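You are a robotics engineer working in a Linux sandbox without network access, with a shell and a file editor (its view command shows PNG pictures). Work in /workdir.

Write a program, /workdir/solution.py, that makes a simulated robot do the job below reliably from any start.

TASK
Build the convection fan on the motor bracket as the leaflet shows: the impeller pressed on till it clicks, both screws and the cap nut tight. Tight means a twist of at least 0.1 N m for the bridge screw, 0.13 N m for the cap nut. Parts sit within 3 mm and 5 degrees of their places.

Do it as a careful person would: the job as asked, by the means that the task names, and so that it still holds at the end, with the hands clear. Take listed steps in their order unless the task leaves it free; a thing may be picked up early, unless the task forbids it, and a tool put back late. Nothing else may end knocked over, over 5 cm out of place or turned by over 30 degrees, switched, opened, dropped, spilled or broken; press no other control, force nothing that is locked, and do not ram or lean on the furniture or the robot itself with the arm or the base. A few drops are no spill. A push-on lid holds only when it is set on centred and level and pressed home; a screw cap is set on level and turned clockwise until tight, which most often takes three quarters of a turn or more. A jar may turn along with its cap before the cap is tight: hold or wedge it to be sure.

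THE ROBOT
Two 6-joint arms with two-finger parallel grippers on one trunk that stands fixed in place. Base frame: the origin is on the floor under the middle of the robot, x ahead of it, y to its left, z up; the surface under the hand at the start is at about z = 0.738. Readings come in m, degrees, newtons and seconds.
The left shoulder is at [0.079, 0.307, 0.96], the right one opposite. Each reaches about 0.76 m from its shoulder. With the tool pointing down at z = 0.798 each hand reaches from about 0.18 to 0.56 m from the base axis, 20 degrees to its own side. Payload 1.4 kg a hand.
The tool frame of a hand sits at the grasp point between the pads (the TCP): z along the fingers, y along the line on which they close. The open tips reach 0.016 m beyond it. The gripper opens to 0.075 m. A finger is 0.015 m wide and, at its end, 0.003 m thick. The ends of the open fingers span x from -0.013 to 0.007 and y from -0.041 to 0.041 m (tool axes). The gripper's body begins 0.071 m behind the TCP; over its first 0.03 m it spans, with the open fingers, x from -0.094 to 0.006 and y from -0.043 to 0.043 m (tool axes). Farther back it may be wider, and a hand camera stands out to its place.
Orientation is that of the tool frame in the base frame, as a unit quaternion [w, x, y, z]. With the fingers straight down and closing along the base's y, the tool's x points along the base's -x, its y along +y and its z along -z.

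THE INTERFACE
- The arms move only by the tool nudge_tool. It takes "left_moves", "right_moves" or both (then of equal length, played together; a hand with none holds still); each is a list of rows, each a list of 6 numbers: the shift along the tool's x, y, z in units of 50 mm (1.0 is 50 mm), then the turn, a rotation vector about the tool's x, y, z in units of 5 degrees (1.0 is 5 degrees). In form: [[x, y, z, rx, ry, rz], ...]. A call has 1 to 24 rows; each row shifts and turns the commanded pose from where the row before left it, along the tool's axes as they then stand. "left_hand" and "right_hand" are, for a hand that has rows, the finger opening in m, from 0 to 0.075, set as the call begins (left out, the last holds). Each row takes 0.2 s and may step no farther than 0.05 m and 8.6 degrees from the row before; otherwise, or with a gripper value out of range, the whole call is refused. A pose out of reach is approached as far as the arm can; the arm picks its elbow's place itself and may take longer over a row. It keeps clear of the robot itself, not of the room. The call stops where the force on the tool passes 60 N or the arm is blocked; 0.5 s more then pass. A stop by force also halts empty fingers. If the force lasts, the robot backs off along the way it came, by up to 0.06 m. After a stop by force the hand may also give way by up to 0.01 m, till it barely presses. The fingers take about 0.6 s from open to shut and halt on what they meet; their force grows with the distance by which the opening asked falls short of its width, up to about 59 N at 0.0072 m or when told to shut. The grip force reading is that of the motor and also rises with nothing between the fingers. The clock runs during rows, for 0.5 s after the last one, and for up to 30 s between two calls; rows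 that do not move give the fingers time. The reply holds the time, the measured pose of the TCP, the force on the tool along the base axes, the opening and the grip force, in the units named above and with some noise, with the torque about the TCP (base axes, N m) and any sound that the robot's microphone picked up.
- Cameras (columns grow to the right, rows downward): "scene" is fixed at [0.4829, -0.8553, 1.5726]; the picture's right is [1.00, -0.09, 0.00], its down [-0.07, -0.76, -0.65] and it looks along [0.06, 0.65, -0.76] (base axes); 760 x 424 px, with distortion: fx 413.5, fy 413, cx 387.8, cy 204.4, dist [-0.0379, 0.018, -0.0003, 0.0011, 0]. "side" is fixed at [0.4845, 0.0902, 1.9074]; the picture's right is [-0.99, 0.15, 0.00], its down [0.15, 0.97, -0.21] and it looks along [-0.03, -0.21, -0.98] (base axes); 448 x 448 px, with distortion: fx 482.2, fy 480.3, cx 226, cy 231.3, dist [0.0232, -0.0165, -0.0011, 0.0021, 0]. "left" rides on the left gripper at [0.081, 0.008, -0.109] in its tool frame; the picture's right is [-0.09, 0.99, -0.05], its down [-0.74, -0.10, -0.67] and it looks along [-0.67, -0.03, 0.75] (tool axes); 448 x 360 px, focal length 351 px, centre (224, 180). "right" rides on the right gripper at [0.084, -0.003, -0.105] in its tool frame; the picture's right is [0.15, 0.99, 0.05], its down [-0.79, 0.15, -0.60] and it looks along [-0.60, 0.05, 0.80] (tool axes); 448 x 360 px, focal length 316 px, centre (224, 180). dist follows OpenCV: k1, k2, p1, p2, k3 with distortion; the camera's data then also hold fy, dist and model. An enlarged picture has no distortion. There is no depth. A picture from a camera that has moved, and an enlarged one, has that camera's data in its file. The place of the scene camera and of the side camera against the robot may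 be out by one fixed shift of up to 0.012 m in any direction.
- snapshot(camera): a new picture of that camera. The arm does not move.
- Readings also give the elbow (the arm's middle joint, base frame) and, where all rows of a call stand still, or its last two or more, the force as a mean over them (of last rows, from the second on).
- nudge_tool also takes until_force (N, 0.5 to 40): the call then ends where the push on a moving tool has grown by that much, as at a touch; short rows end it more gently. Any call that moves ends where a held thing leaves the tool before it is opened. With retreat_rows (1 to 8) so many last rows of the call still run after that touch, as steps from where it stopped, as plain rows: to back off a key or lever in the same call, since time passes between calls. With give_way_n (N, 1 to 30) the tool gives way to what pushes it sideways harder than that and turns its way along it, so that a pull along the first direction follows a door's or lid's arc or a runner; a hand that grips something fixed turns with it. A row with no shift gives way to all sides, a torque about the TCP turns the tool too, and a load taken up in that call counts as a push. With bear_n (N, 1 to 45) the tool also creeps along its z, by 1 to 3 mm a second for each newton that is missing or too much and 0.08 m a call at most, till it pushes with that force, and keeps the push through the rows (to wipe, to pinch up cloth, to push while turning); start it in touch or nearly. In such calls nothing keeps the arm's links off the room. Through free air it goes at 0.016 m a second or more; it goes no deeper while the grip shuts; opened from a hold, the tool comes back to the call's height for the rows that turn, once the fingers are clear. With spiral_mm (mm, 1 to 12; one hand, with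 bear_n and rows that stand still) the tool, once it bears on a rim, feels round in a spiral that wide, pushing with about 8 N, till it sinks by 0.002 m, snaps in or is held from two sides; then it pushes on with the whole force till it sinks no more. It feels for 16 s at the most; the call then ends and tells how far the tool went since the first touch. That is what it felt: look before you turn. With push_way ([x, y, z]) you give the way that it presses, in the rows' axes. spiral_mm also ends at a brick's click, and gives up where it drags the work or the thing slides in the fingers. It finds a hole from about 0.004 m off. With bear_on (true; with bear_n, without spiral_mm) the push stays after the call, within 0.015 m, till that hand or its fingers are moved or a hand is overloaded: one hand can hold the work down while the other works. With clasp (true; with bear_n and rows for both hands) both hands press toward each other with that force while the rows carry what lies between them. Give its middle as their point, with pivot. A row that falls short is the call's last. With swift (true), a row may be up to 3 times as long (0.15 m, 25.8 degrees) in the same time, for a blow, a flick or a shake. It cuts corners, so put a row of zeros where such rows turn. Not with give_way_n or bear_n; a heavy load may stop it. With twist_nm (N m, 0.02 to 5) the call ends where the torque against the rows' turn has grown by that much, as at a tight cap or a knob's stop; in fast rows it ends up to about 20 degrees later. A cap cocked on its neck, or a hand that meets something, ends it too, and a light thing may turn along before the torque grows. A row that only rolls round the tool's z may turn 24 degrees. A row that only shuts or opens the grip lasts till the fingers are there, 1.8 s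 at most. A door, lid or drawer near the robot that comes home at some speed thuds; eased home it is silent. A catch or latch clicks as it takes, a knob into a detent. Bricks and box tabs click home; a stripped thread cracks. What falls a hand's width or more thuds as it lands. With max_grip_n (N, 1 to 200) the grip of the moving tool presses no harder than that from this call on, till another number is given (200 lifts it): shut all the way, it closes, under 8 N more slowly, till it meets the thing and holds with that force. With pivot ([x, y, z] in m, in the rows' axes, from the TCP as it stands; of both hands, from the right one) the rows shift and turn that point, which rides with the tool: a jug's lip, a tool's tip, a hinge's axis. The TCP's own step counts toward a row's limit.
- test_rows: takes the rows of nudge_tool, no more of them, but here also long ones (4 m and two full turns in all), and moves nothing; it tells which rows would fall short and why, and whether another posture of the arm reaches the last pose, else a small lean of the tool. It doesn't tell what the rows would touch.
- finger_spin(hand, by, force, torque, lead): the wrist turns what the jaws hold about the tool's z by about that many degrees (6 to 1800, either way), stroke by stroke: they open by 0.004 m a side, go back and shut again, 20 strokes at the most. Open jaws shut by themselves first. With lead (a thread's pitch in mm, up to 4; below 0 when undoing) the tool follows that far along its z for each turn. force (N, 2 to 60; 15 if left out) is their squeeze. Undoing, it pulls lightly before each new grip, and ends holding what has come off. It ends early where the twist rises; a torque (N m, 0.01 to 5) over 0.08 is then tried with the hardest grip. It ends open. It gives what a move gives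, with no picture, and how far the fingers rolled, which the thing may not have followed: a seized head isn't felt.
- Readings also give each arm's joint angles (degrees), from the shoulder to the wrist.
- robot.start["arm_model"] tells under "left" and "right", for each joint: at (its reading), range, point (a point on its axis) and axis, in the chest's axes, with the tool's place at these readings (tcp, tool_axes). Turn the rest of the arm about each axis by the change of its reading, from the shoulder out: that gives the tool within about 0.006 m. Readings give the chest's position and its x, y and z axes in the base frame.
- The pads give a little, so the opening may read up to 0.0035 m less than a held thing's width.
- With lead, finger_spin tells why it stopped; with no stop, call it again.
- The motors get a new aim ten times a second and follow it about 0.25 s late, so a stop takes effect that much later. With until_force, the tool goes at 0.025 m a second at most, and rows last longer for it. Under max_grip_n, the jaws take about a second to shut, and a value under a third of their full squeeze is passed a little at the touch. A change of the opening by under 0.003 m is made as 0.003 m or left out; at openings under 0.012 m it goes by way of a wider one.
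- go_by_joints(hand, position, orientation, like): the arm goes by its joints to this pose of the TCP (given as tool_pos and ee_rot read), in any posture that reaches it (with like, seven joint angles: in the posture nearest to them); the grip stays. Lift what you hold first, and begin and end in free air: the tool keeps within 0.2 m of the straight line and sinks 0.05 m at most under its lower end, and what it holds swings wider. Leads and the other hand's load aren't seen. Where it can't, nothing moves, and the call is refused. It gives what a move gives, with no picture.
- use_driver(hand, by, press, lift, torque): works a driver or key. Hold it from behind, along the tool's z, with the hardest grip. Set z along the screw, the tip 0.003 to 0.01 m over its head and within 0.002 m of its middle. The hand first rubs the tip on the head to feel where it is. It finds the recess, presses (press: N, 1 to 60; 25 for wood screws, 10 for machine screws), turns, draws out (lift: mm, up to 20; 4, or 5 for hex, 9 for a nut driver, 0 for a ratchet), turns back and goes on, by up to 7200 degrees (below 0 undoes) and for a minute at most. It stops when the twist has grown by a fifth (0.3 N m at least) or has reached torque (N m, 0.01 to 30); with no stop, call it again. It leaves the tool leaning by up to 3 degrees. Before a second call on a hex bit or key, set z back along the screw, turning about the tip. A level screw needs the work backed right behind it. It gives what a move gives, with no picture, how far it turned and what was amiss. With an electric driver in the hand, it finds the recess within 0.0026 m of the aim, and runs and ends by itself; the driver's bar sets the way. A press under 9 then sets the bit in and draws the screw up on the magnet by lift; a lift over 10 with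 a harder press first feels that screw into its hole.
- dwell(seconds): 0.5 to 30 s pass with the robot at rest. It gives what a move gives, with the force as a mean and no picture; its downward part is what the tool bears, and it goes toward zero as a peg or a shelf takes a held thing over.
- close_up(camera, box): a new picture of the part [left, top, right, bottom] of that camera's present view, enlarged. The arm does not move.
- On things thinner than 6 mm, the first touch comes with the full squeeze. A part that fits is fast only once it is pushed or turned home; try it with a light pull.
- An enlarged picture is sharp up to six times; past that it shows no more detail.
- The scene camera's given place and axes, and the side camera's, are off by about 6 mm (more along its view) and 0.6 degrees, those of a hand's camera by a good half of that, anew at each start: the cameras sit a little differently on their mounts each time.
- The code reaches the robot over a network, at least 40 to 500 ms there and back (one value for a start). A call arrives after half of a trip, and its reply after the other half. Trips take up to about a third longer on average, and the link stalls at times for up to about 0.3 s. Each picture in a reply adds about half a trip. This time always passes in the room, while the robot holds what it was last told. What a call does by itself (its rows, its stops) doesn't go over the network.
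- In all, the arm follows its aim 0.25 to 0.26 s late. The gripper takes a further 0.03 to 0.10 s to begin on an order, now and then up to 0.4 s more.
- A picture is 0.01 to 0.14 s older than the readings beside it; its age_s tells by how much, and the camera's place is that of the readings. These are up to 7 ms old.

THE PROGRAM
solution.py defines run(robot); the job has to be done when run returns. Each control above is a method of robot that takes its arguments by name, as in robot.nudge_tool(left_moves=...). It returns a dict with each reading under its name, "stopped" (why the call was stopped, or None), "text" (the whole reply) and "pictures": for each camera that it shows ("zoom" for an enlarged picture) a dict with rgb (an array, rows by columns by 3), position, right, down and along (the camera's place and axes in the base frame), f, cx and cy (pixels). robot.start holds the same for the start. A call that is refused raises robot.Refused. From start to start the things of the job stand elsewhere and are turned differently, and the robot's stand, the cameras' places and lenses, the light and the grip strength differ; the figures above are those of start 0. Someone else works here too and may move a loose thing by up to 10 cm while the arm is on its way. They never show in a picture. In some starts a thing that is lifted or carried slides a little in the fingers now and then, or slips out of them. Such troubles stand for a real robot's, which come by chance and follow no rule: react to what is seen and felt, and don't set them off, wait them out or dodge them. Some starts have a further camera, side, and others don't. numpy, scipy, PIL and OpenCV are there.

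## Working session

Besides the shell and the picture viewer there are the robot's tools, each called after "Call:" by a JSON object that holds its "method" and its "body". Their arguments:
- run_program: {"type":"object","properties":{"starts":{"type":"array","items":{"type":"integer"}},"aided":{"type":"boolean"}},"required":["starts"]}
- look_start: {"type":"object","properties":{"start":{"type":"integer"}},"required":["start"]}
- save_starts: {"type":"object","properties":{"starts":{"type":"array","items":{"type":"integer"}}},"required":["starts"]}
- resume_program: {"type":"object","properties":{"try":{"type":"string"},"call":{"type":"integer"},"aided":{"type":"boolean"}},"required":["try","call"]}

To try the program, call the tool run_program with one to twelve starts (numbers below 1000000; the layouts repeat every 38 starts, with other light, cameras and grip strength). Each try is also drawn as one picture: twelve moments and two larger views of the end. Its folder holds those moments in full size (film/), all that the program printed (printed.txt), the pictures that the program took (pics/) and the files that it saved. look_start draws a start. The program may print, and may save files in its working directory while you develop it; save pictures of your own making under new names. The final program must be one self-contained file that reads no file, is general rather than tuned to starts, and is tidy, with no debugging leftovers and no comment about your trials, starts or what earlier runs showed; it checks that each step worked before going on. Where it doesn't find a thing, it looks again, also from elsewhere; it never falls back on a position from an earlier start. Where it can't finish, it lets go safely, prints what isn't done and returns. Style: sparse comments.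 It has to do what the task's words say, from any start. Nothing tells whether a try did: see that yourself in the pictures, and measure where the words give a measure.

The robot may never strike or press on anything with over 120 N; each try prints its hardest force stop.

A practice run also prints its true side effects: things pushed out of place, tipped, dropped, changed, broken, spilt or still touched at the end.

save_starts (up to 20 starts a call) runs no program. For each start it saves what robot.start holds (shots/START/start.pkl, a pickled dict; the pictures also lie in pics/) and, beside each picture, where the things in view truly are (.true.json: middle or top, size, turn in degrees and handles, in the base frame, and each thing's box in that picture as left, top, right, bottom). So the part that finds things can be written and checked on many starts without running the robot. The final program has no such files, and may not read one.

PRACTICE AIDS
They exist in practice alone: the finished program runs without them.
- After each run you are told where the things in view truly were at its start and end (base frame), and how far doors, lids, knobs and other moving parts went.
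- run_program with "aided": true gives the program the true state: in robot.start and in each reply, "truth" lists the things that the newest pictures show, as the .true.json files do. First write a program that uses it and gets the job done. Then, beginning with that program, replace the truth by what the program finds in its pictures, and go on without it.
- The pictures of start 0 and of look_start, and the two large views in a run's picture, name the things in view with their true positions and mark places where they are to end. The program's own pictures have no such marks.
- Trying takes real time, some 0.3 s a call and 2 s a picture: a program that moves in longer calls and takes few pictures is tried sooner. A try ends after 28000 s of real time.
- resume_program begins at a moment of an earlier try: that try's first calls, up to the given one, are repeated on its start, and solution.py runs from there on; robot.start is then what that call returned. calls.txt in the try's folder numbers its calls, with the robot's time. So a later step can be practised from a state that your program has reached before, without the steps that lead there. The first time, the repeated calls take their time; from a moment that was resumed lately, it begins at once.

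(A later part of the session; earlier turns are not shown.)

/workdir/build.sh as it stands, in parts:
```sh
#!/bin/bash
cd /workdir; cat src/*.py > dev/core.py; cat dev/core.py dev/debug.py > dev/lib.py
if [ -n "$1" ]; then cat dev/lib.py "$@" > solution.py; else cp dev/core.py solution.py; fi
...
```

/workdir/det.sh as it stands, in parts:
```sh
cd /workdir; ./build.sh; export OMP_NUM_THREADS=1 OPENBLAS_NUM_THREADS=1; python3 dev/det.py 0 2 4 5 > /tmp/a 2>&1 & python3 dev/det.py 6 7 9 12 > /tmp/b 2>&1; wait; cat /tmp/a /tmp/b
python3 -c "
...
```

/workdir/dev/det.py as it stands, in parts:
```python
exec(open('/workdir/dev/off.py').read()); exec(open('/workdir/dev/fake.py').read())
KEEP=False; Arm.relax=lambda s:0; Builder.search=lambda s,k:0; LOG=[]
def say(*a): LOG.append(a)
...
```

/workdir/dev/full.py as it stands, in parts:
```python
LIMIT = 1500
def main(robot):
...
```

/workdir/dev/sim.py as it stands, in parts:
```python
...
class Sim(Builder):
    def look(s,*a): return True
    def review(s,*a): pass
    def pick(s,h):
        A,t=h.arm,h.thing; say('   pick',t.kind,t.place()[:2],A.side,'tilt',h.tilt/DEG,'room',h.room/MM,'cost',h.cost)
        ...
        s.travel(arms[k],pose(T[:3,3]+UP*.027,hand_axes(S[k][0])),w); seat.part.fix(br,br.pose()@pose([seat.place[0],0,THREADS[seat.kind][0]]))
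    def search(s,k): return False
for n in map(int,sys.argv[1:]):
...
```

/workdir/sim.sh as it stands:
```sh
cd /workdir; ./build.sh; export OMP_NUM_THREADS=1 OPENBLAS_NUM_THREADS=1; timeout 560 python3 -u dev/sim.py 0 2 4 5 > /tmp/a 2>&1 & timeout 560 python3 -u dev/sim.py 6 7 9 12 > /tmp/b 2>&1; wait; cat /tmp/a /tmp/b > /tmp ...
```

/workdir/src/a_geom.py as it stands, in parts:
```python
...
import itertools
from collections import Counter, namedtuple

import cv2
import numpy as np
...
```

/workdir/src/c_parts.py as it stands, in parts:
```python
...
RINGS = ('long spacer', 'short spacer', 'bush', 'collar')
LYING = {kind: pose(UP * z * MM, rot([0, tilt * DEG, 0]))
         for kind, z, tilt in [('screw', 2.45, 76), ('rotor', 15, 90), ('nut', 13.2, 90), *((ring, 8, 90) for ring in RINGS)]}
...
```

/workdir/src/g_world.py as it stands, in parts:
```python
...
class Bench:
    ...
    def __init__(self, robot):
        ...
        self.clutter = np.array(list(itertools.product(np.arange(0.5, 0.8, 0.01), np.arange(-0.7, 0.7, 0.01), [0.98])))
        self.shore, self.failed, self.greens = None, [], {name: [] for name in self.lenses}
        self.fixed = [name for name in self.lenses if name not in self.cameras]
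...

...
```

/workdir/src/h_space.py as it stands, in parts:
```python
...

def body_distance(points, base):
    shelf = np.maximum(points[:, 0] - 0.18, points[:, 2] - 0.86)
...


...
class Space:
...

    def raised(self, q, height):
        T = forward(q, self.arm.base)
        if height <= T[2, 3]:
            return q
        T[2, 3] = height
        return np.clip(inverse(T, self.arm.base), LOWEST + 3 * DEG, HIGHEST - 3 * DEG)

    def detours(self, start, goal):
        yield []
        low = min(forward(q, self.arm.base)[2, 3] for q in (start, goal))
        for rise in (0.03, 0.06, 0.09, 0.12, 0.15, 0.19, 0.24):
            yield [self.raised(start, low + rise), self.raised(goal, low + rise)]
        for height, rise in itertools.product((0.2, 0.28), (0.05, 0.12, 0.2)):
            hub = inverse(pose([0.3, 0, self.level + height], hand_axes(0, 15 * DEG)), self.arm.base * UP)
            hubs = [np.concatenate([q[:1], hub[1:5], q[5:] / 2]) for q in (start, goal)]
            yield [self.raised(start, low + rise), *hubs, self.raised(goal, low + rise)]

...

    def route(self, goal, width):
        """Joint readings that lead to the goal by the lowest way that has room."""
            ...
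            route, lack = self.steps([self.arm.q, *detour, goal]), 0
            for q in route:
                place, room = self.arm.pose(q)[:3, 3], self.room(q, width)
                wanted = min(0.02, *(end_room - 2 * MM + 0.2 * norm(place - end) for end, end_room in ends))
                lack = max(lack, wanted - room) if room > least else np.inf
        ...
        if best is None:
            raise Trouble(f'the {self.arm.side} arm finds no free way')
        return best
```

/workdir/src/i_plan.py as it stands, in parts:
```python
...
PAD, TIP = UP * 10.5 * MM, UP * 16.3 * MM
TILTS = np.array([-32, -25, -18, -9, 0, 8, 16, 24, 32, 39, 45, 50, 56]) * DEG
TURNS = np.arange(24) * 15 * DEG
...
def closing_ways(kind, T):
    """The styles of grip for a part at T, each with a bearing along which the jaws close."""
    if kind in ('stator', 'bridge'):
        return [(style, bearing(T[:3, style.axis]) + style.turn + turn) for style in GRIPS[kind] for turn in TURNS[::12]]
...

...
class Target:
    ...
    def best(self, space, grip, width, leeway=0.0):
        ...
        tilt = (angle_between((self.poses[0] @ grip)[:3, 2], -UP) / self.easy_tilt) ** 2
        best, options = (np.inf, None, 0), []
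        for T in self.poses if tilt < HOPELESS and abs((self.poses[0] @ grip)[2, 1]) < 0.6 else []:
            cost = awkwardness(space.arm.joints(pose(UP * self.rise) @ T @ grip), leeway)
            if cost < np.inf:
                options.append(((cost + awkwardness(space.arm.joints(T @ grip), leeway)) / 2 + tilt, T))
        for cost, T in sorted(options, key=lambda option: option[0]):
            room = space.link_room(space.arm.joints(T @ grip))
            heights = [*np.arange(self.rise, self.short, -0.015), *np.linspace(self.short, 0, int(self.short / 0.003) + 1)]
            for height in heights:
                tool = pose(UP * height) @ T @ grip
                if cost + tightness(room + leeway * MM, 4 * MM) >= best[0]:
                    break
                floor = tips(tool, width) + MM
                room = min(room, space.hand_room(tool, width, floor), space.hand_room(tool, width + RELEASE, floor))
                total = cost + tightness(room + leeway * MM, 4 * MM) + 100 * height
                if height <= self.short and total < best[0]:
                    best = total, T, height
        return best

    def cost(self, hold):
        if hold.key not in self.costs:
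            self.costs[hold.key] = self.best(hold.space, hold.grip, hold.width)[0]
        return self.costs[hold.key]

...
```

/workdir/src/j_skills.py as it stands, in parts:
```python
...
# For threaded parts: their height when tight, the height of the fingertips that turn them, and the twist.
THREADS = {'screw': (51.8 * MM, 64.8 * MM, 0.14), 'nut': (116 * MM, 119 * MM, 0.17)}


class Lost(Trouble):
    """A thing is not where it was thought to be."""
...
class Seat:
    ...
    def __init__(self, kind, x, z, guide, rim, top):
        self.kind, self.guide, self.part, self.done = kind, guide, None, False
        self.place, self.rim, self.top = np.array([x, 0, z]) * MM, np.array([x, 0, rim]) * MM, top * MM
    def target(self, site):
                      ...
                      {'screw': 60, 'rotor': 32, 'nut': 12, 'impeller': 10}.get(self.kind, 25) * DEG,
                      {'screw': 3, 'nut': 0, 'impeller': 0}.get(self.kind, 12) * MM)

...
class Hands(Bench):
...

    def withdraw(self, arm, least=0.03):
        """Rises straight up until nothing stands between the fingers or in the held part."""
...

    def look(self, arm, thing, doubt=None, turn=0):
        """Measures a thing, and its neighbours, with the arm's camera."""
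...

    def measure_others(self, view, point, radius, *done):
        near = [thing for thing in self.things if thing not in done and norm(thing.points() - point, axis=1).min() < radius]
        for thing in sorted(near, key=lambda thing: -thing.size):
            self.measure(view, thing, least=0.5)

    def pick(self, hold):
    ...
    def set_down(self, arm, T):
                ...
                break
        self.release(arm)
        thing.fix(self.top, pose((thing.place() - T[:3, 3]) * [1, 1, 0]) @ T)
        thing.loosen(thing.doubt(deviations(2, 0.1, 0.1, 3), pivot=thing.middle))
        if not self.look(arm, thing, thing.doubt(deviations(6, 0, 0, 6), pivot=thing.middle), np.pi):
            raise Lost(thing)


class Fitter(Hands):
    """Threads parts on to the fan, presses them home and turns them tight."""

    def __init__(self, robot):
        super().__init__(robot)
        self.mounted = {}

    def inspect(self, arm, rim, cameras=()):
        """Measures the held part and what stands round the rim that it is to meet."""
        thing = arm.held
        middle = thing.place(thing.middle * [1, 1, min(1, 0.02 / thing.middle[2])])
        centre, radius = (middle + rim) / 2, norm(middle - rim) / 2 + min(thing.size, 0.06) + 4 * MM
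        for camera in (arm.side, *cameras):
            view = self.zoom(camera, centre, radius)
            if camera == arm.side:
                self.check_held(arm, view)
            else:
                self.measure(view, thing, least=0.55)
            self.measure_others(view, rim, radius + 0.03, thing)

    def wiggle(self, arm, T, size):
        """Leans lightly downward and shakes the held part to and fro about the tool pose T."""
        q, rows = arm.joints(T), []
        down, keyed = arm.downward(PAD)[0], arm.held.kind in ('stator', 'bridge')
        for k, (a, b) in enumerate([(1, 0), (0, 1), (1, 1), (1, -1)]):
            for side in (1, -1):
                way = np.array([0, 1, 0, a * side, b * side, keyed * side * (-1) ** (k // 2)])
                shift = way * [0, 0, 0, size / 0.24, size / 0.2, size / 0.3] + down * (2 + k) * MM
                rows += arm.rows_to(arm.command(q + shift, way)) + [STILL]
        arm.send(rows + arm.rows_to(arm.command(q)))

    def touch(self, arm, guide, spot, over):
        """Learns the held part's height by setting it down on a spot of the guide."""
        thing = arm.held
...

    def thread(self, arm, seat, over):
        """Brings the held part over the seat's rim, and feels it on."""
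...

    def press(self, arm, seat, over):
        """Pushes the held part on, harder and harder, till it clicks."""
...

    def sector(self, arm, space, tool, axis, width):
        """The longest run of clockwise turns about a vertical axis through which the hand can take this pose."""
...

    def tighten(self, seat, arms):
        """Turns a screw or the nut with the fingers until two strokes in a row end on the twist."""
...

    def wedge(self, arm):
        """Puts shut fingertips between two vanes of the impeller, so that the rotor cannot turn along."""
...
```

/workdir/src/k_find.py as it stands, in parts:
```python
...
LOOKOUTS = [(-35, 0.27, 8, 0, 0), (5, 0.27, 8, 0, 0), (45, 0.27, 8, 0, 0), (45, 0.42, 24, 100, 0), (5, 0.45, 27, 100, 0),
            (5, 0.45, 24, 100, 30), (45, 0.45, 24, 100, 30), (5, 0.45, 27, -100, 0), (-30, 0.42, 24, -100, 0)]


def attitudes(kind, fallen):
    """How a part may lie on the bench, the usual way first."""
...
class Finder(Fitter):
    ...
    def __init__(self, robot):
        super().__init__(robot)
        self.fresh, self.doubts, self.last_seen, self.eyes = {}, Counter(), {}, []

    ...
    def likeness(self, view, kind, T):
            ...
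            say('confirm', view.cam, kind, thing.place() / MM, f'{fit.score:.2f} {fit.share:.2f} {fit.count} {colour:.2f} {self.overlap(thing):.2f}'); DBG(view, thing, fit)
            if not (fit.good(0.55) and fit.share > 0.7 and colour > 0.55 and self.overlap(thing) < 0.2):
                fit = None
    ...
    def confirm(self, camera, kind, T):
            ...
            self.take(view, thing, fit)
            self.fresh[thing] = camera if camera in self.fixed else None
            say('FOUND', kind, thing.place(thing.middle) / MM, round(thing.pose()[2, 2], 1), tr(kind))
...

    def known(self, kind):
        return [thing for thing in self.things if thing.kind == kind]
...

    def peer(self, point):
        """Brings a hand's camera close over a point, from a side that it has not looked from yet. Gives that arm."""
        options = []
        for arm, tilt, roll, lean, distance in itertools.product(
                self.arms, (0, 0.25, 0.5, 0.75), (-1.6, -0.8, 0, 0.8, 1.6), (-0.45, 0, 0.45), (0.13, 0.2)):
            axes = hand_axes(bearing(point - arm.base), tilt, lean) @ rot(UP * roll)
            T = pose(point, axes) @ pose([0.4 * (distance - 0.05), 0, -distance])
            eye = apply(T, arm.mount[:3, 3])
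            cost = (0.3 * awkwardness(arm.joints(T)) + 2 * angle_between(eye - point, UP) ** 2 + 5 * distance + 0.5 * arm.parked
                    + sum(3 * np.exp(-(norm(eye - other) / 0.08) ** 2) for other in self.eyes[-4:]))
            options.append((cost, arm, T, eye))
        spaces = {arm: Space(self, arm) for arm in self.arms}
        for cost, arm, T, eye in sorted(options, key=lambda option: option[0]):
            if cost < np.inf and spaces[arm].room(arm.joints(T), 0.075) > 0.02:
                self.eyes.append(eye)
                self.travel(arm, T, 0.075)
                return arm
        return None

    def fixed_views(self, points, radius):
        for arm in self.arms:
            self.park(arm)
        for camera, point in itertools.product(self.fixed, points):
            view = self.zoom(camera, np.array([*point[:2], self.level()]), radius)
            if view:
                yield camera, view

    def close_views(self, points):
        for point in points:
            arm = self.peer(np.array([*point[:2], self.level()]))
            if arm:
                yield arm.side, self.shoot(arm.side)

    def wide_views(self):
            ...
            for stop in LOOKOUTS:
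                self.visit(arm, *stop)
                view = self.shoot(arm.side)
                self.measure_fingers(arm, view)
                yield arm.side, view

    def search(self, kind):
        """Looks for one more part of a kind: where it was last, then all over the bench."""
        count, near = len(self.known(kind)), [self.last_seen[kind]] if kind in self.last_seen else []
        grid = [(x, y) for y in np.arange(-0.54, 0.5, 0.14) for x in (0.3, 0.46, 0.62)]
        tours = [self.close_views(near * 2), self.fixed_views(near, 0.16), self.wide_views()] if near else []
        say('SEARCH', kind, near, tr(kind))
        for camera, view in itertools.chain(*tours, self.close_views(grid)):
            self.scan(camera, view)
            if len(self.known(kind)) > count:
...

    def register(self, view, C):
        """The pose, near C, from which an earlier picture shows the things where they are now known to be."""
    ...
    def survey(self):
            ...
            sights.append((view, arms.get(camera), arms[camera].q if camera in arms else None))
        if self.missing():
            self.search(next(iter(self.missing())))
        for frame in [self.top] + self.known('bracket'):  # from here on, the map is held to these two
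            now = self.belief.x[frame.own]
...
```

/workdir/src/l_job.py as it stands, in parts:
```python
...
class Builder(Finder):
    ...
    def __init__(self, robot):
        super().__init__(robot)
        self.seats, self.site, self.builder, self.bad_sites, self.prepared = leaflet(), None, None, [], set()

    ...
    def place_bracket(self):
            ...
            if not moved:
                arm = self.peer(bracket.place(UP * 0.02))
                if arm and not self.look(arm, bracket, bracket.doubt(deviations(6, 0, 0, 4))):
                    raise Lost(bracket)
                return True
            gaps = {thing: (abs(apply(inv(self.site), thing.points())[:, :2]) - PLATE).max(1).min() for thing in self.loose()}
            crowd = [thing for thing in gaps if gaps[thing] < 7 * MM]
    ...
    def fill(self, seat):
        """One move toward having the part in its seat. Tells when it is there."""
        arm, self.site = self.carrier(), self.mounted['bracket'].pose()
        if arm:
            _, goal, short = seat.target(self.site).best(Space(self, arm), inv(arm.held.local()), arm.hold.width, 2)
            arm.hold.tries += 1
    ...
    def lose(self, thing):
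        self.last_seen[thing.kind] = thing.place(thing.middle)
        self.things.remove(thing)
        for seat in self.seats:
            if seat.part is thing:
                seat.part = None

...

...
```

```bash
cd /workdir && python3 - <<'E'
from ed import *
# route: no tunnelling
sub('h_space.py','''    def route(self, goal, width):''','''    def soundings(self, route, width):
        """Places along a route with the room at each; the less room, the closer together."""
        room = 0
        for a, b in zip([self.arm.q] + route, route):
            x = untwist(inv(forward(a, self.arm.base)) @ forward(b, self.arm.base))
            length, share = norm(x[:3]) + 0.06 * norm(x[3:]) + 1e-9, 0
            while share < 1:
                share = min(1, share + (max(room, 0) + 5 * MM) / length)
                q = a + share * (b - a)
                room = self.room(q, width)
                yield self.arm.pose(q)[:3, 3], room

    def route(self, goal, width):''')
sub('h_space.py','''            for q in route:
                place, room = self.arm.pose(q)[:3, 3], self.room(q, width)
''','''            for place, room in self.soundings(route, width):
''')
sub('h_space.py','''        for rise in (0.03, 0.06, 0.09, 0.12, 0.15, 0.19, 0.24):
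            yield [self.raised(start, low + rise), self.raised(goal, low + rise)]
''','''        for rise in (0.03, 0.06, 0.09, 0.12, 0.15, 0.19, 0.24):
            yield self.raised(start, low + rise) + self.raised(goal, low + rise)[::-1]
''')
sub('h_space.py',"yield [self.raised(start, low + rise), *hubs, self.raised(goal, low + rise)]","yield self.raised(start, low + rise) + hubs + self.raised(goal, low + rise)[::-1]")
cut('h_space.py',"    def raised(","    def detours",'''    def raised(self, q, height):
        """Stops on the way straight up to a height."""
        T = forward(q, self.arm.base)
        rises = np.linspace(0, height - T[2, 3], 1 + max(0, int(np.ceil((height - T[2, 3]) / 0.055))))[1:]
        return [np.clip(inverse(pose(UP * rise) @ T, self.arm.base), LOWEST + 3 * DEG, HIGHEST - 3 * DEG) for rise in rises]

''')
# prefer roomy poses at the target
cut('i_plan.py',"        best, options = (np.inf, None, 0), []\n","    def cost(self, hold)",'''        best, options = (np.inf, None, 0), []

        def cramp(room):
            return tightness(room + leeway * MM, 4 * MM) + 70 * max(0.012 - room, 0)
        for T in self.poses if tilt < HOPELESS and abs((self.poses[0] @ grip)[2, 1]) < 0.6 else []:
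            cost = awkwardness(space.arm.joints(pose(UP * self.rise) @ T @ grip), leeway)
            if cost < np.inf:
                options.append(((cost + awkwardness(space.arm.joints(T @ grip), leeway)) / 2 + tilt, T))
        for cost, T in sorted(options, key=lambda option: option[0]):
            room = space.link_room(space.arm.joints(T @ grip))
            heights = [*np.arange(self.rise, self.short, -0.015), *np.linspace(self.short, 0, int(self.short / 0.003) + 1)]
            for height in heights:
                if cost + cramp(room) >= best[0]:
                    break
                tool = pose(UP * height) @ T @ grip
                floor = tips(tool, width) + MM
                room = min(room, space.hand_room(tool, width, floor), space.hand_room(tool, width + RELEASE, floor))
                total = cost + cramp(room) + 100 * height
                if height <= self.short and total < best[0]:
                    best = total, T, height
        return best

''')
sub('i_plan.py',"[-32, -25, -18, -9, 0, 8, 16, 24, 32, 39, 45, 50, 56]","[-32, -25, -18, -9, 0, 8, 16, 24, 32, 39, 45, 50, 53, 56]")
# peer moves to Hands
s=open('src/k_find.py').read(); i=s.index("    def peer(self"); j=s.index("    def fixed_views")
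open('src/k_find.py','w').write(s[:i]+s[j:])
sub('k_find.py',"self.fresh, self.doubts, self.last_seen, self.eyes = {}, Counter(), {}, []","self.fresh, self.doubts, self.last_seen = {}, Counter(), {}")
sub('g_world.py',"self.shore, self.failed, self.greens = None, [], {","self.shore, self.failed, self.eyes, self.greens = None, [], [], {")
sub('j_skills.py','''    def measure_others(self''','''    def peer(self, point):
        """Brings a free hand's camera close over a point, from a side that it has not looked from yet. Gives that arm."""
        options, arms = [], [arm for arm in self.arms if not arm.held and not arm.busy]
        for arm, tilt, roll, lean, distance in itertools.product(
                arms, (-0.3, 0, 0.25, 0.5, 0.75), (-1.6, -0.8, 0, 0.8, 1.6), (-0.45, 0, 0.45), (0.13, 0.2)):
            axes = hand_axes(bearing(point - arm.base), tilt, lean) @ rot(UP * roll)
            T = pose(point, axes) @ pose([0.4 * (distance - 0.05), 0, -distance])
            eye = apply(T, arm.mount[:3, 3])
            cost = (0.3 * awkwardness(arm.joints(T)) + 2 * angle_between(eye - point, UP) ** 2 + 5 * distance + 0.5 * arm.parked
                    + sum(3 * np.exp(-(norm(eye - other) / 0.08) ** 2) for other in self.eyes[-4:]))
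            options.append((cost, arm, T, eye))
        spaces = {arm: Space(self, arm) for arm in arms}
        free = (option for option in sorted(options, key=lambda option: option[0])
                if option[0] < np.inf and spaces[option[1]].room(option[1].joints(option[2]), 0.075) > 0.02)
        for _, arm, T, eye in itertools.islice(free, 4):
            self.eyes.append(eye)
            with suppress(Blocked):
                self.travel(arm, T, 0.075)
                return arm
        return None

    def vantages(self, arm, point):
        """Arms to look at a point with: the given one where it stands, then from two more places."""
        return filter(None, itertools.chain([arm], map(self.peer, [point] * 2)))

    def examine(self, arm, thing):
        """Makes sure of a loose thing that may have shifted a little."""
        doubt = thing.doubt(deviations(6, 0, 0, 6), pivot=thing.middle)
        if not any(self.look(eye, thing, doubt, np.pi) for eye in self.vantages(arm, thing.place(thing.middle))):
            raise Lost(thing)

    def measure_others(self''')
sub('a_geom.py',"from collections import Counter, namedtuple\n","from collections import Counter, namedtuple\nfrom contextlib import suppress\n")
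sub('h_space.py',"def body_distance(",'''class Blocked(Trouble):
    """No way has room enough."""


def body_distance(''')
sub('h_space.py',"raise Trouble(f'the {self.arm.side} arm finds no free way')","raise Blocked(f'the {self.arm.side} arm finds no free way')")
sub('j_skills.py','''        for thing in sorted(near, key=lambda thing: -thing.size):
            self.measure(view, thing, least=0.5)
''','''        return [thing for thing in sorted(near, key=lambda thing: -thing.size) if self.measure(view, thing, least=0.5)]
''')
sub('j_skills.py','''        thing.loosen(thing.doubt(deviations(2, 0.1, 0.1, 3), pivot=thing.middle))
        if not self.look(arm, thing, thing.doubt(deviations(6, 0, 0, 6), pivot=thing.middle), np.pi):
            raise Lost(thing)
''','''        thing.loosen(thing.doubt(deviations(2, 0.1, 0.1, 3), pivot=thing.middle))
        self.examine(arm, thing)
''')
sub('l_job.py','''                arm = self.peer(bracket.place(UP * 0.02))
                if arm and not self.look(arm, bracket, bracket.doubt(deviations(6, 0, 0, 4))):
                    raise Lost(bracket)
                return True
''','''                self.examine(None, bracket)
                return True
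''')
E
grep -n "stuck\|peck\|wiggled" runs/036_start{3,8,10,16}/log.txt | grep -c peck
```

```text
29
```

```bash
cd /workdir && python3 - <<'E'
from ed import *
f='j_skills.py'
sub(f,"THREADS = {'screw': (51.8 * MM, 64.8 * MM, 0.14), 'nut': (116 * MM, 119 * MM, 0.17)}","THREADS = {'screw': (51.8 * MM, 64.8 * MM, 0.105), 'nut': (116 * MM, 119 * MM, 0.14)}")
sub(f,"{'screw': 3, 'nut': 0, 'impeller': 0}","{'screw': 3, 'nut': 0, 'impeller': 0, 'bridge': 0}")
cut(f,"    def inspect(","    def wiggle(",'''    def inspect(self, arm, rim, cameras=()):
        """Measures the held part and what stands round the rim that it is to meet. Tells whether any of that was seen."""
        thing, seen = arm.held, []
        middle = thing.place(thing.middle * [1, 1, min(1, 0.02 / thing.middle[2])])
        centre, radius = (middle + rim) / 2, norm(middle - rim) / 2 + min(thing.size, 0.06) + 4 * MM
        for camera in (arm.side, *cameras):
            view = self.zoom(camera, centre, radius)
            if camera == arm.side:
                self.check_held(arm, view)
            else:
                self.measure(view, thing, least=0.55)
            seen += self.measure_others(view, rim, radius + 0.03, thing)
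        return bool(seen)

''')
sub(f,"down, keyed = arm.downward(PAD)[0], arm.held.kind in ('stator', 'bridge')","down, keyed = arm.downward(PAD)[0], arm.held.kind in KEYED")
sub('i_plan.py',"    if kind in ('stator', 'bridge'):","    if kind in KEYED:")
sub('c_parts.py',"LYING = {kind","KEYED = ('stator', 'bridge')\nLYING = {kind")
cut(f,"    def thread(","    def press(",'''    def centre(self, arm, point, over, tolerance):
        yaw = bearing(over(point, 0)[:3, 1]) if arm.held.kind in KEYED else None
        arm.trim(arm.held.local()[:3, 3], point, tolerance, yaw, False)

    def thread(self, arm, seat, over):
        """Brings the held part over the seat's rim, and feels it on."""
        thing, guide, space = arm.held, self.mounted[seat.guide], Space(self, arm)

        def rim():
            return guide.place(seat.rim)

        def depth():
            return (rim() - thing.place())[2]
        heights = self.mounted['bracket'].place()[2] + seat.top - rim()[2] + np.array([0.015, 0.04, 0.06, 0.08])
        self.travel(arm, max((over(rim(), height) for height in heights), key=lambda T: (
            slack(arm.joints(T)) > 0, min(space.hand_room(T, arm.width), 9 * MM))))
        if not (self.inspect(arm, rim()) or self.inspect(arm, rim(), self.fixed) or arm.hold.tries > 1):
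            raise Trouble('the fan is not in sight')
        arm.relax()
        if thing.kind == 'screw':
            self.touch(arm, guide, seat.rim * [1.27, 1, 1], over)
        for attempt in range(6):
            down, way = arm.downward(thing.local()[:3, 3])
            arm.follow(arm.line(over(rim(), -depth()), over(rim() - way * 4 * MM, 0), 4 * MM))
            if attempt % 2 == 0:
                self.inspect(arm, rim(), self.fixed if attempt == 2 else ())
            offset = rot(UP * 2.4 * attempt)[0] * 0.45 * MM * np.sqrt(attempt)
            self.centre(arm, rim() + offset, over, 0.3 * MM if seat.guide == 'bracket' else 0.5 * MM)
            way = 4.5 * MM - depth()
            arm.follow([arm.q + down * way * share for share in (0.25, 0.5, 0.75, 1)], free=False)
            say('peck', thing.kind, attempt, (thing.place() - rim()) / MM, arm.reply[arm.side + '_contact_force'], rel(thing))
            if depth() < 2.2 * MM:
                if norm((thing.place() - rim())[:2]) > 4.5 * MM:
                    break
                self.wiggle(arm, arm.pose(), 5 * MM)
                say('wiggled', (thing.place() - rim()) / MM, rel(thing))
            if depth() > 2.2 * MM:
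                return
        raise Trouble(f'the {thing.kind} does not go on')

    def slide(self, arm, seat, over, short):
        """Lowers a threaded part to its seat, or `short` of it, and works it past snags. Gives the height left."""
        thing, snags = arm.held, 0
        near = (2 if thing.kind in (*KEYED, *THREADS, 'rotor') else 5) * MM

        def home():
            return self.mounted['bracket'].place(seat.place)

        def height():
            return (thing.place() - home())[2]
        while snags < 5 and height() > short + 1.2 * MM:
            wanted = max(height() - (0.016 if height() + seat.place[2] > 0.09 else 0.01), short or -3 * MM)
            arm.follow(arm.line(over(home(), height()), over(home(), wanted), 4 * MM), free=False)
            stuck = height()
            if stuck > max(wanted + 3 * MM, near):
                say('stuck', wanted / MM, (thing.place() - home()) / MM, arm.reply[arm.side + '_contact_force'], rel(thing))
                arm.follow([arm.joints(over(home(), stuck + 1.5 * MM))], free=False)
                if thing.kind == 'bridge' and stuck < 6 * MM:
                    self.inspect(arm, home())
                    self.centre(arm, home() + UP * stuck, over, 0.8 * MM)
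                self.wiggle(arm, over(home(), stuck), 9 * MM)
                snags += 1
            elif wanted <= short:
                break
        say('slid', short / MM, (thing.place() - home()) / MM, arm.reply[arm.side + '_contact_force'], rel(thing))
        return height()

''')
cut(f,"        self.release(arm)\n        thing.fix(bracket, bracket.pose() @ (pose(seat.place)","    def sector(",'''        self.release(arm)
        self.assume(thing, seat.place, 0 if thing.kind in KEYED else yaw_of(goal), 2)
        if seat.guide == 'rotor' or thing.kind == 'stator':
            self.mounted['rotor'].loosen(self.mounted['rotor'].doubt(deviations(0.05, 0, 0.5, 0)))
        seen = self.seated(arm, thing, seat.place[2] + (3 * MM if clicked else MM), 10)
        say('seated', seen, thing.local()[:3, 3] / MM, thing.local()[:2, 2] / DEG, rel(thing))
        if not seen:
            raise Trouble(f'the {thing.kind} is not home')
        self.assume(thing, seat.place, 0 if thing.kind in KEYED else yaw_of(thing.local()), 0.7)
        self.mounted[thing.kind], seat.part = thing, thing

    def assume(self, thing, place, yaw, height_error):
        bracket = self.mounted['bracket']
        thing.fix(bracket, bracket.pose() @ yawed(yaw, place))
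        across, tilt = (0.2, 1.5) if thing.kind == 'rotor' else (0.5, 0.5)
        thing.loosen(thing.doubt(deviations(across, height_error, tilt, 0.7)))

    def seated(self, arm, thing, limit, height_error):
        """Whether a part on the fan is seen to lie no higher than the limit."""
        doubt, high = thing.doubt(deviations(0.3, height_error, 1, 2)), 0
        for eye in self.vantages(arm, thing.place(thing.middle)):
            self.review(eye.side)
            if self.look(eye, thing, doubt, np.pi * (thing.kind in ('disc', 'impeller'))):
                high += 1
                if thing.local()[2, 3] < limit or high > 1:
                    break
        if not high:
            say('unseen', rel(thing))
            raise Lost(thing)
        return thing.local()[2, 3] < limit

    def review(self, camera, shift=3):
        """Measures the whole fan anew, in case it has shifted on the bench by some millimetres."""
        bracket = self.mounted['bracket']
        view = self.zoom(camera, bracket.place(UP * 0.04), 0.074 + 2 * shift * MM)
        seen = self.measure(view, bracket, bracket.doubt(deviations(shift, 0, 0, 3)), 0.5, 1.5 * (shift - 3) * DEG)
        self.measure_others(view, bracket.place(), 0.13, bracket)
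        return seen

''')
cut(f,"    def tighten(","    def wedge(",'''    def stroke(self, arm, route, opening, torque):
        """Grips, turns till the twist is reached, and lets go. Gives the turn made, or None without that twist."""
        arm.follow([q for q in route[:0:-1] if q[5] < arm.q[5]] + route[:1], rest=0, free=False)
        ended = arm.follow([arm.q] + route, 0, 0, False, twist_nm=torque)
        turned, missed = arm.q[5] - route[0][5], arm.width < opening - 13 * MM
        say('stroke', torque, ended, round(turned / DEG), apply(inv(self.mounted['bracket'].pose()) @ arm.pose(), TIP) / MM, round(arm.width / MM, 1), arm.reply[arm.side + '_wrist_torque'][2], rel(self.mounted['nut' if opening > .03 else 'screw']), tr('rotor')[:1] and tr('rotor')[0][1], tr('bracket'))
        arm.grip(opening, 1)
        if missed:
            raise Trouble('the fingers find nothing to turn')
        return None if ended else turned

    def tighten(self, seat, arms):
        """Turns a screw or the nut with the fingers until stroke after stroke ends on the twist."""
        thing, bracket, (tight, level, torque) = seat.part, self.mounted['bracket'], THREADS[seat.kind]
        opening = (GRIPS[thing.kind][0].width + 9) * MM

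        def at(turn, lift=0.0):
            return pose(bracket.place([seat.place[0], 0, level + lift]), hand_axes(turn)) @ pose(-TIP)
        turns, arm = max(((self.sector(arm, Space(self, arm, (thing,)), at(0), thing.place(), opening), arm)
                          for arm in arms), key=lambda pair: len(pair[0]) - 2 * pair[1].parked)
        if len(turns) < 4:
            raise Trouble(f'there is no room to turn the {thing.kind}')
        say('TIGHTEN', arm.side, turns[0] / DEG, turns[-1] / DEG)
        middle = turns[len(turns) // 2]
        self.travel(arm, at(middle, 0.027), opening)
        self.review(arm.side)
        if not self.look(arm, thing, thing.doubt(deviations(0.3, 3, 1, 0))) and seat.rounds:
            raise Lost(thing)
        seat.rounds += 1
        arm.go(at(middle), 4 * MM)
        left, stops = np.clip((thing.local()[2, 3] - tight) / PITCH, 0, 6) + 1.5, []
        for stroke in range(int(left * 2 * np.pi / (turns[0] - turns[-1] - 8 * DEG)) + 3):
            if stroke % 4 == 0:
                arm.relax()
            stops.append(self.stroke(arm, [arm.joints(at(turn)) for turn in turns], opening, torque))
            felt = stops[-1] is not None and stops[-1] < 60 * DEG and any(stop is not None for stop in stops[-4:-1])
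            if felt:
                self.stroke(arm, [arm.joints(at(turn)) for turn in turns], opening, 1.35 * torque)
                LADDER(self, seat, arm, [arm.joints(at(turn)) for turn in turns], opening)
                break
        arm.rise(0.027, 5 * MM)
        self.assume(thing, [seat.place[0], 0, tight], 0, 1.5)
        down = self.seated(arm, thing, tight + 2 * MM, 4)
        say('tight', down, felt, thing.local()[:3, 3] / MM, rel(thing))
        if not down or not felt and seat.rounds < 2:
            raise Trouble(f'the {thing.kind} is not tight yet')
        if not felt:
            print(f'The {thing.kind} is down, but the fingers slip on it before the full twist is felt.')

''')
sub(f,"class Lost(Trouble):","class Lost(Trouble):")
sub(f,"119 * MM, 0.14)}\n","119 * MM, 0.14)}\nPITCH = 1 * MM\n")
sub(f,"self.kind, self.guide, self.part, self.done = kind, guide, None, False","self.kind, self.guide, self.part, self.rounds, self.done = kind, guide, None, 0, False")
f='k_find.py'
sub(f,"if not (fit.good(0.55) and fit.share > 0.7 and colour > 0.55 and self.overlap(thing) < 0.2):","if not (fit.good(0.55) and fit.share > 0.7 and (colour > 0.55 or kind in LARGE) and self.overlap(thing) < 0.2):")
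sub(f,"def attitudes(","LARGE = ('bracket', 'stator', 'impeller', 'disc')\n\n\ndef attitudes(")
sub(f,"(-30, 0.42, 24, -100, 0)]\n\n\n","(-30, 0.42, 24, -100, 0)]\n")
sub(f,'''                self.visit(arm, *stop)
                view = self.shoot(arm.side)
                self.measure_fingers(arm, view)
                yield arm.side, view
''','''                with suppress(Blocked):
                    self.visit(arm, *stop)
                    view = self.shoot(arm.side)
                    self.measure_fingers(arm, view)
                    yield arm.side, view
''')
sub(f,'''        if self.missing():
            self.search(next(iter(self.missing())))
''','')
sub(f,'''            self.fresh[thing] = camera if''','''            self.unchart(thing)
            self.fresh[thing] = camera if''')
sub(f,'''    def known(self, kind):''','''    def unchart(self, thing):
        """A part that was missed at first may stand in the map as clutter."""
        points = thing.points()
        near = cKDTree(points[:, :2]).query(self.clutter[:, :2])[0] < 0.012
        if self.shore is not None and thing.kind not in self.last_seen:
            self.clutter = self.clutter[~near]

    def known(self, kind):''')
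sub(f,'''        grid = [(x, y) for y in np.arange(-0.54, 0.5, 0.14) for x in (0.3, 0.46, 0.62)]
        tours = [self.close_views(near * 2), self.fixed_views(near, 0.16), self.wide_views()] if near else []
        say('SEARCH', kind, near, tr(kind))
        for camera, view in itertools.chain(*tours, self.close_views(grid)):
''','''        grid = [(x, y) for y in np.arange(-0.54, 0.5, 0.14) for x in (0.28, 0.45, 0.62) if self.inland(np.array([x + 0.05, y]))]
        tours = [self.close_views(near * 2), self.fixed_views(near, 0.16)]
        if thorough:
            tours += [self.wide_views()] * len(near) + [self.close_views(grid)]
        say('SEARCH', kind, near, thorough, tr(kind))
        for camera, view in itertools.chain(*tours):
''')
sub(f,'''    def search(self, kind):
        """Looks for one more part of a kind: where it was last, then all over the bench."""''','''    def search(self, kind, thorough=True):
        """Looks for one more part of a kind: where it was last and, if thorough, all over the bench."""''')
sub(f,'''    def register(self''','''    def regain(self):
        """Makes sure where the fan stands, after something may have pushed it."""
        bracket = self.mounted['bracket']
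        for shift in (4, 25):
            for camera, _ in zip(self.fixed, self.fixed_views([bracket.place()], 1)):
                if self.review(camera, shift):
                    return
            if any(self.review(arm.side, shift) for arm in self.vantages(None, bracket.place())):
                return
        raise Lost(bracket)

    def register(self''')
sub(f,'''            for camera, _ in zip(self.fixed, self.fixed_views([bracket.place()], 1)):
                if self.review(camera, shift):
                    return
            if any(self.review(arm.side, shift) for arm in self.vantages(None, bracket.place())):
                return
''','''            hands = (arm.side for arm in self.vantages(None, bracket.place()))
            if any(self.review(camera, shift) for camera in itertools.chain(self.fixed, hands)):
                return
''')
f='l_job.py'
cut(f,"    def recover(","    def persist(",'''    def recover(self, trouble):
        """Takes stock after a trouble: what has left the fingers or its place has to be found anew."""
        lost, begun = getattr(trouble, 'thing', None), self.seats[0].part is not None
        for arm in self.arms:
            self.belief.fade(arm.offset, 1, np.eye(6) * (0.15 * DEG) ** 2)
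            if arm.held:
                arm.read(self.robot.dwell(seconds=1.0))
            if arm.holding() and arm.held is lost:
                arm.hold.blind, lost = True, None
            elif arm.held and not arm.holding():
                lost, arm.held = arm.held, None
                arm.drag.carry(0)
        if lost in self.things and not (begun and lost.kind == 'bracket'):
            self.lose(lost)
        for arm in sorted(self.arms, key=lambda arm: arm.busy):
            if not arm.parked:
                arm.relax()
                self.withdraw(arm, 0.05 if arm.busy else 0)
                if arm.partner.busy:
                    self.park(arm)
        if self.touched:
            self.regain()
            self.touched = False

    def gather(self):
        """Searches once for each part that has gone missing, so that the hands know what lies where."""
        for kind in [kind for kind in self.missing() if kind not in self.sought]:
            self.sought.add(kind)
            while self.missing()[kind] and self.search(kind, kind not in self.last_seen):
                pass

''')
sub(f,'''                if move(*arguments):''','''                if not self.carrier() and move != self.finish:
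                    self.gather()
                if move(*arguments):''')
sub(f,'''        self.things.remove(thing)
        for seat''','''        self.things.remove(thing)
        self.sought.discard(thing.kind)
        for seat''')
sub(f,'''                seat.part = None
''','''                seat.part, seat.rounds = None, 0
''')
sub(f,"self.seats, self.site, self.builder, self.bad_sites, self.prepared = leaflet(), None, None, [], set()","self.seats, self.site, self.builder, self.touched = leaflet(), None, None, False\n        self.bad_sites, self.prepared, self.sought = [], set(), set()")
sub(f,'''        arm, self.site = self.carrier(), self.mounted['bracket'].pose()
''','''        arm, self.site = self.carrier(), self.mounted['bracket'].pose()
        self.touched = bool(arm or seat.part)
''')
open('dev/debug.py','a').write('''
def LADDER(B, seat, arm, route, opening):
    if seat.place[0] < 0:
        for t in (.08, .11, .14, .17, .2): B.stroke(arm, route, opening, t)
''')
sub('dev/det.py',"Builder.search=lambda s,k:0","Builder.search=lambda s,*k:0")
sub('dev/sim.py',"def search(s,k)","def search(s,*k)")
E
bash det.sh
```

```text
0 fresh [] []
0 end {} 81 24 level -3.534345417244844 []
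2 fresh ['screw', 'screw'] [('screw', 'side'), ('screw', 'left'), ('screw', 'left'), ('screw', 'left'), ('screw', 'left'), ('screw', 'left')]
2 end {'long spacer': 1} 149 44 level -2.94222708310099 [('screw', 17)]
4 fresh [] []
4 end {} 81 27 level -2.1060308957653318 [('screw', 17), ('screw', 15)]
5 fresh ['short spacer'] []
5 end {} 106 29 level -2.337383920608671 []
6 fresh [] []
6 end {} 98 26 level -2.9183685997929976 []
7 fresh [] []
7 end {} 128 29 level -4.114835486887403 [('screw', 16)]
9 fresh [] []
9 end {} 88 28 level -1.4552908143105059 [('screw', 17)]
12 fresh [] []
12 end {} 85 23 level -2.7798298192528437 []
```

```bash
cd /workdir && python3 - <<'E'
from ed import *
f='j_skills.py'
cut(f,"    def withdraw(","    def look(",'''    def withdraw(self, arm, least=0.03, margin=0.0):
        """Rises straight up until nothing stands between the fingers or in the held part, nor within a margin of them."""
        low = arm.held.points() if arm.held else apply(arm.pose(), [TIP])
        points = Space(self, arm).points
        near = cKDTree(low[:, :2]).query(points[:, :2])[0] < (5 * MM if arm.held else arm.width / 2) + margin
        height = max(least, points[near, 2].max(initial=0) + 0.015 - low[:, 2].min())
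        if height > MM:
            arm.rise(min(height, 0.13), (5 if arm.held else 8) * MM)
        arm.busy = False

''')
sub(f,"[arm for arm in self.arms if not arm.held and not arm.busy]","[arm for arm in self.arms if not (arm.held or arm.partner.held or arm.busy)]")
cut('k_find.py',"    def regain(","    def register(",'''    def regain(self):
        """Finds where the fan stands, after something may have pushed it. Tells whether it was seen."""
        near = next((arm for arm in self.arms if not arm.parked), None)
        for shift in (4, 25):
            hands = (arm.side for arm in self.vantages(near, self.mounted['bracket'].place()))
            if any(self.review(camera, shift) for camera in itertools.chain(hands, self.fixed)):
                return True
        return False

''')
f='l_job.py'
sub(f,"self.withdraw(arm, 0.05 if arm.busy else 0)","self.withdraw(arm, 0.05 * arm.busy, 0.03 * self.touched)")
sub(f,'''        if self.touched:
            self.regain()
            self.touched = False
''','''        if self.touched and not self.regain() and not self.carrier():
            raise Trouble('the fan cannot be made out')
''')
sub('dev/full.py','LIMIT = 1500','LIMIT = 5400')
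sub('dev/sim.py',"    def review(s,*a): pass","    def review(s,*a): pass\n    def examine(s,*a): pass")
E
cat >> dev/debug.py <<'E'
_scan = Finder.scan
def scan(self, *a):
    if _time.time() - _T0 > LIMIT: raise SystemError('time limit')
    return _scan(self, *a)
Finder.scan = scan
E
bash sim.sh; grep -E "=====|moves|FAIL|TROUBLE|Error" /tmp/sim.txt | cut -c1-200
```

```text
===== 0
moves 3 rows 1223
===== 2
moves 4 rows 1366
===== 4
moves 3 rows 1426
===== 5
moves 4 rows 1430
===== 6
  63 TROUBLE the screw cannot be taken where it lies []
  63 TROUBLE the screw cannot be taken where it lies []
  63 TROUBLE the screw cannot be taken where it lies []
  63 TROUBLE the screw cannot be taken where it lies []
  63 FAIL Traceback (most recent call last):
moves 3 rows 769
===== 7
moves 4 rows 1431
===== 9
moves 4 rows 1505
===== 12
moves 5 rows 1664
```

```bash
cd /workdir && ./build.sh dev/full.py && cat > sm.sh <<'E'
#!/bin/bash
# sm.sh RUN : one summary per start
for d in /workdir/runs/$1_start*; do
  L=$d/log.txt
  echo "== ${d##*_start}: seated $(grep -c 'seated True' $L) tight $(grep -c 'tight True True' $L) picks $(grep -c ' PICK' $L) $(grep -E 'DONE|GAVE UP|^[A-Za-z]*Error' $L | head -1 | cut -c1-90) $(grep ' real ' $L | sed 's/\.[0-9]*//g')"
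  grep TROUBLE $L | sed 's/ TROUBLE the//; s/ \[.*//; s/stopped in row.*hand)://; s/; the commanded.*//; s/is not where it should be/lost/' | tr '\n' ';' | cut -c1-${W:-600}; echo
done | grep -v '^$'
E
chmod +x sm.sh
```

```text
(no output)
```

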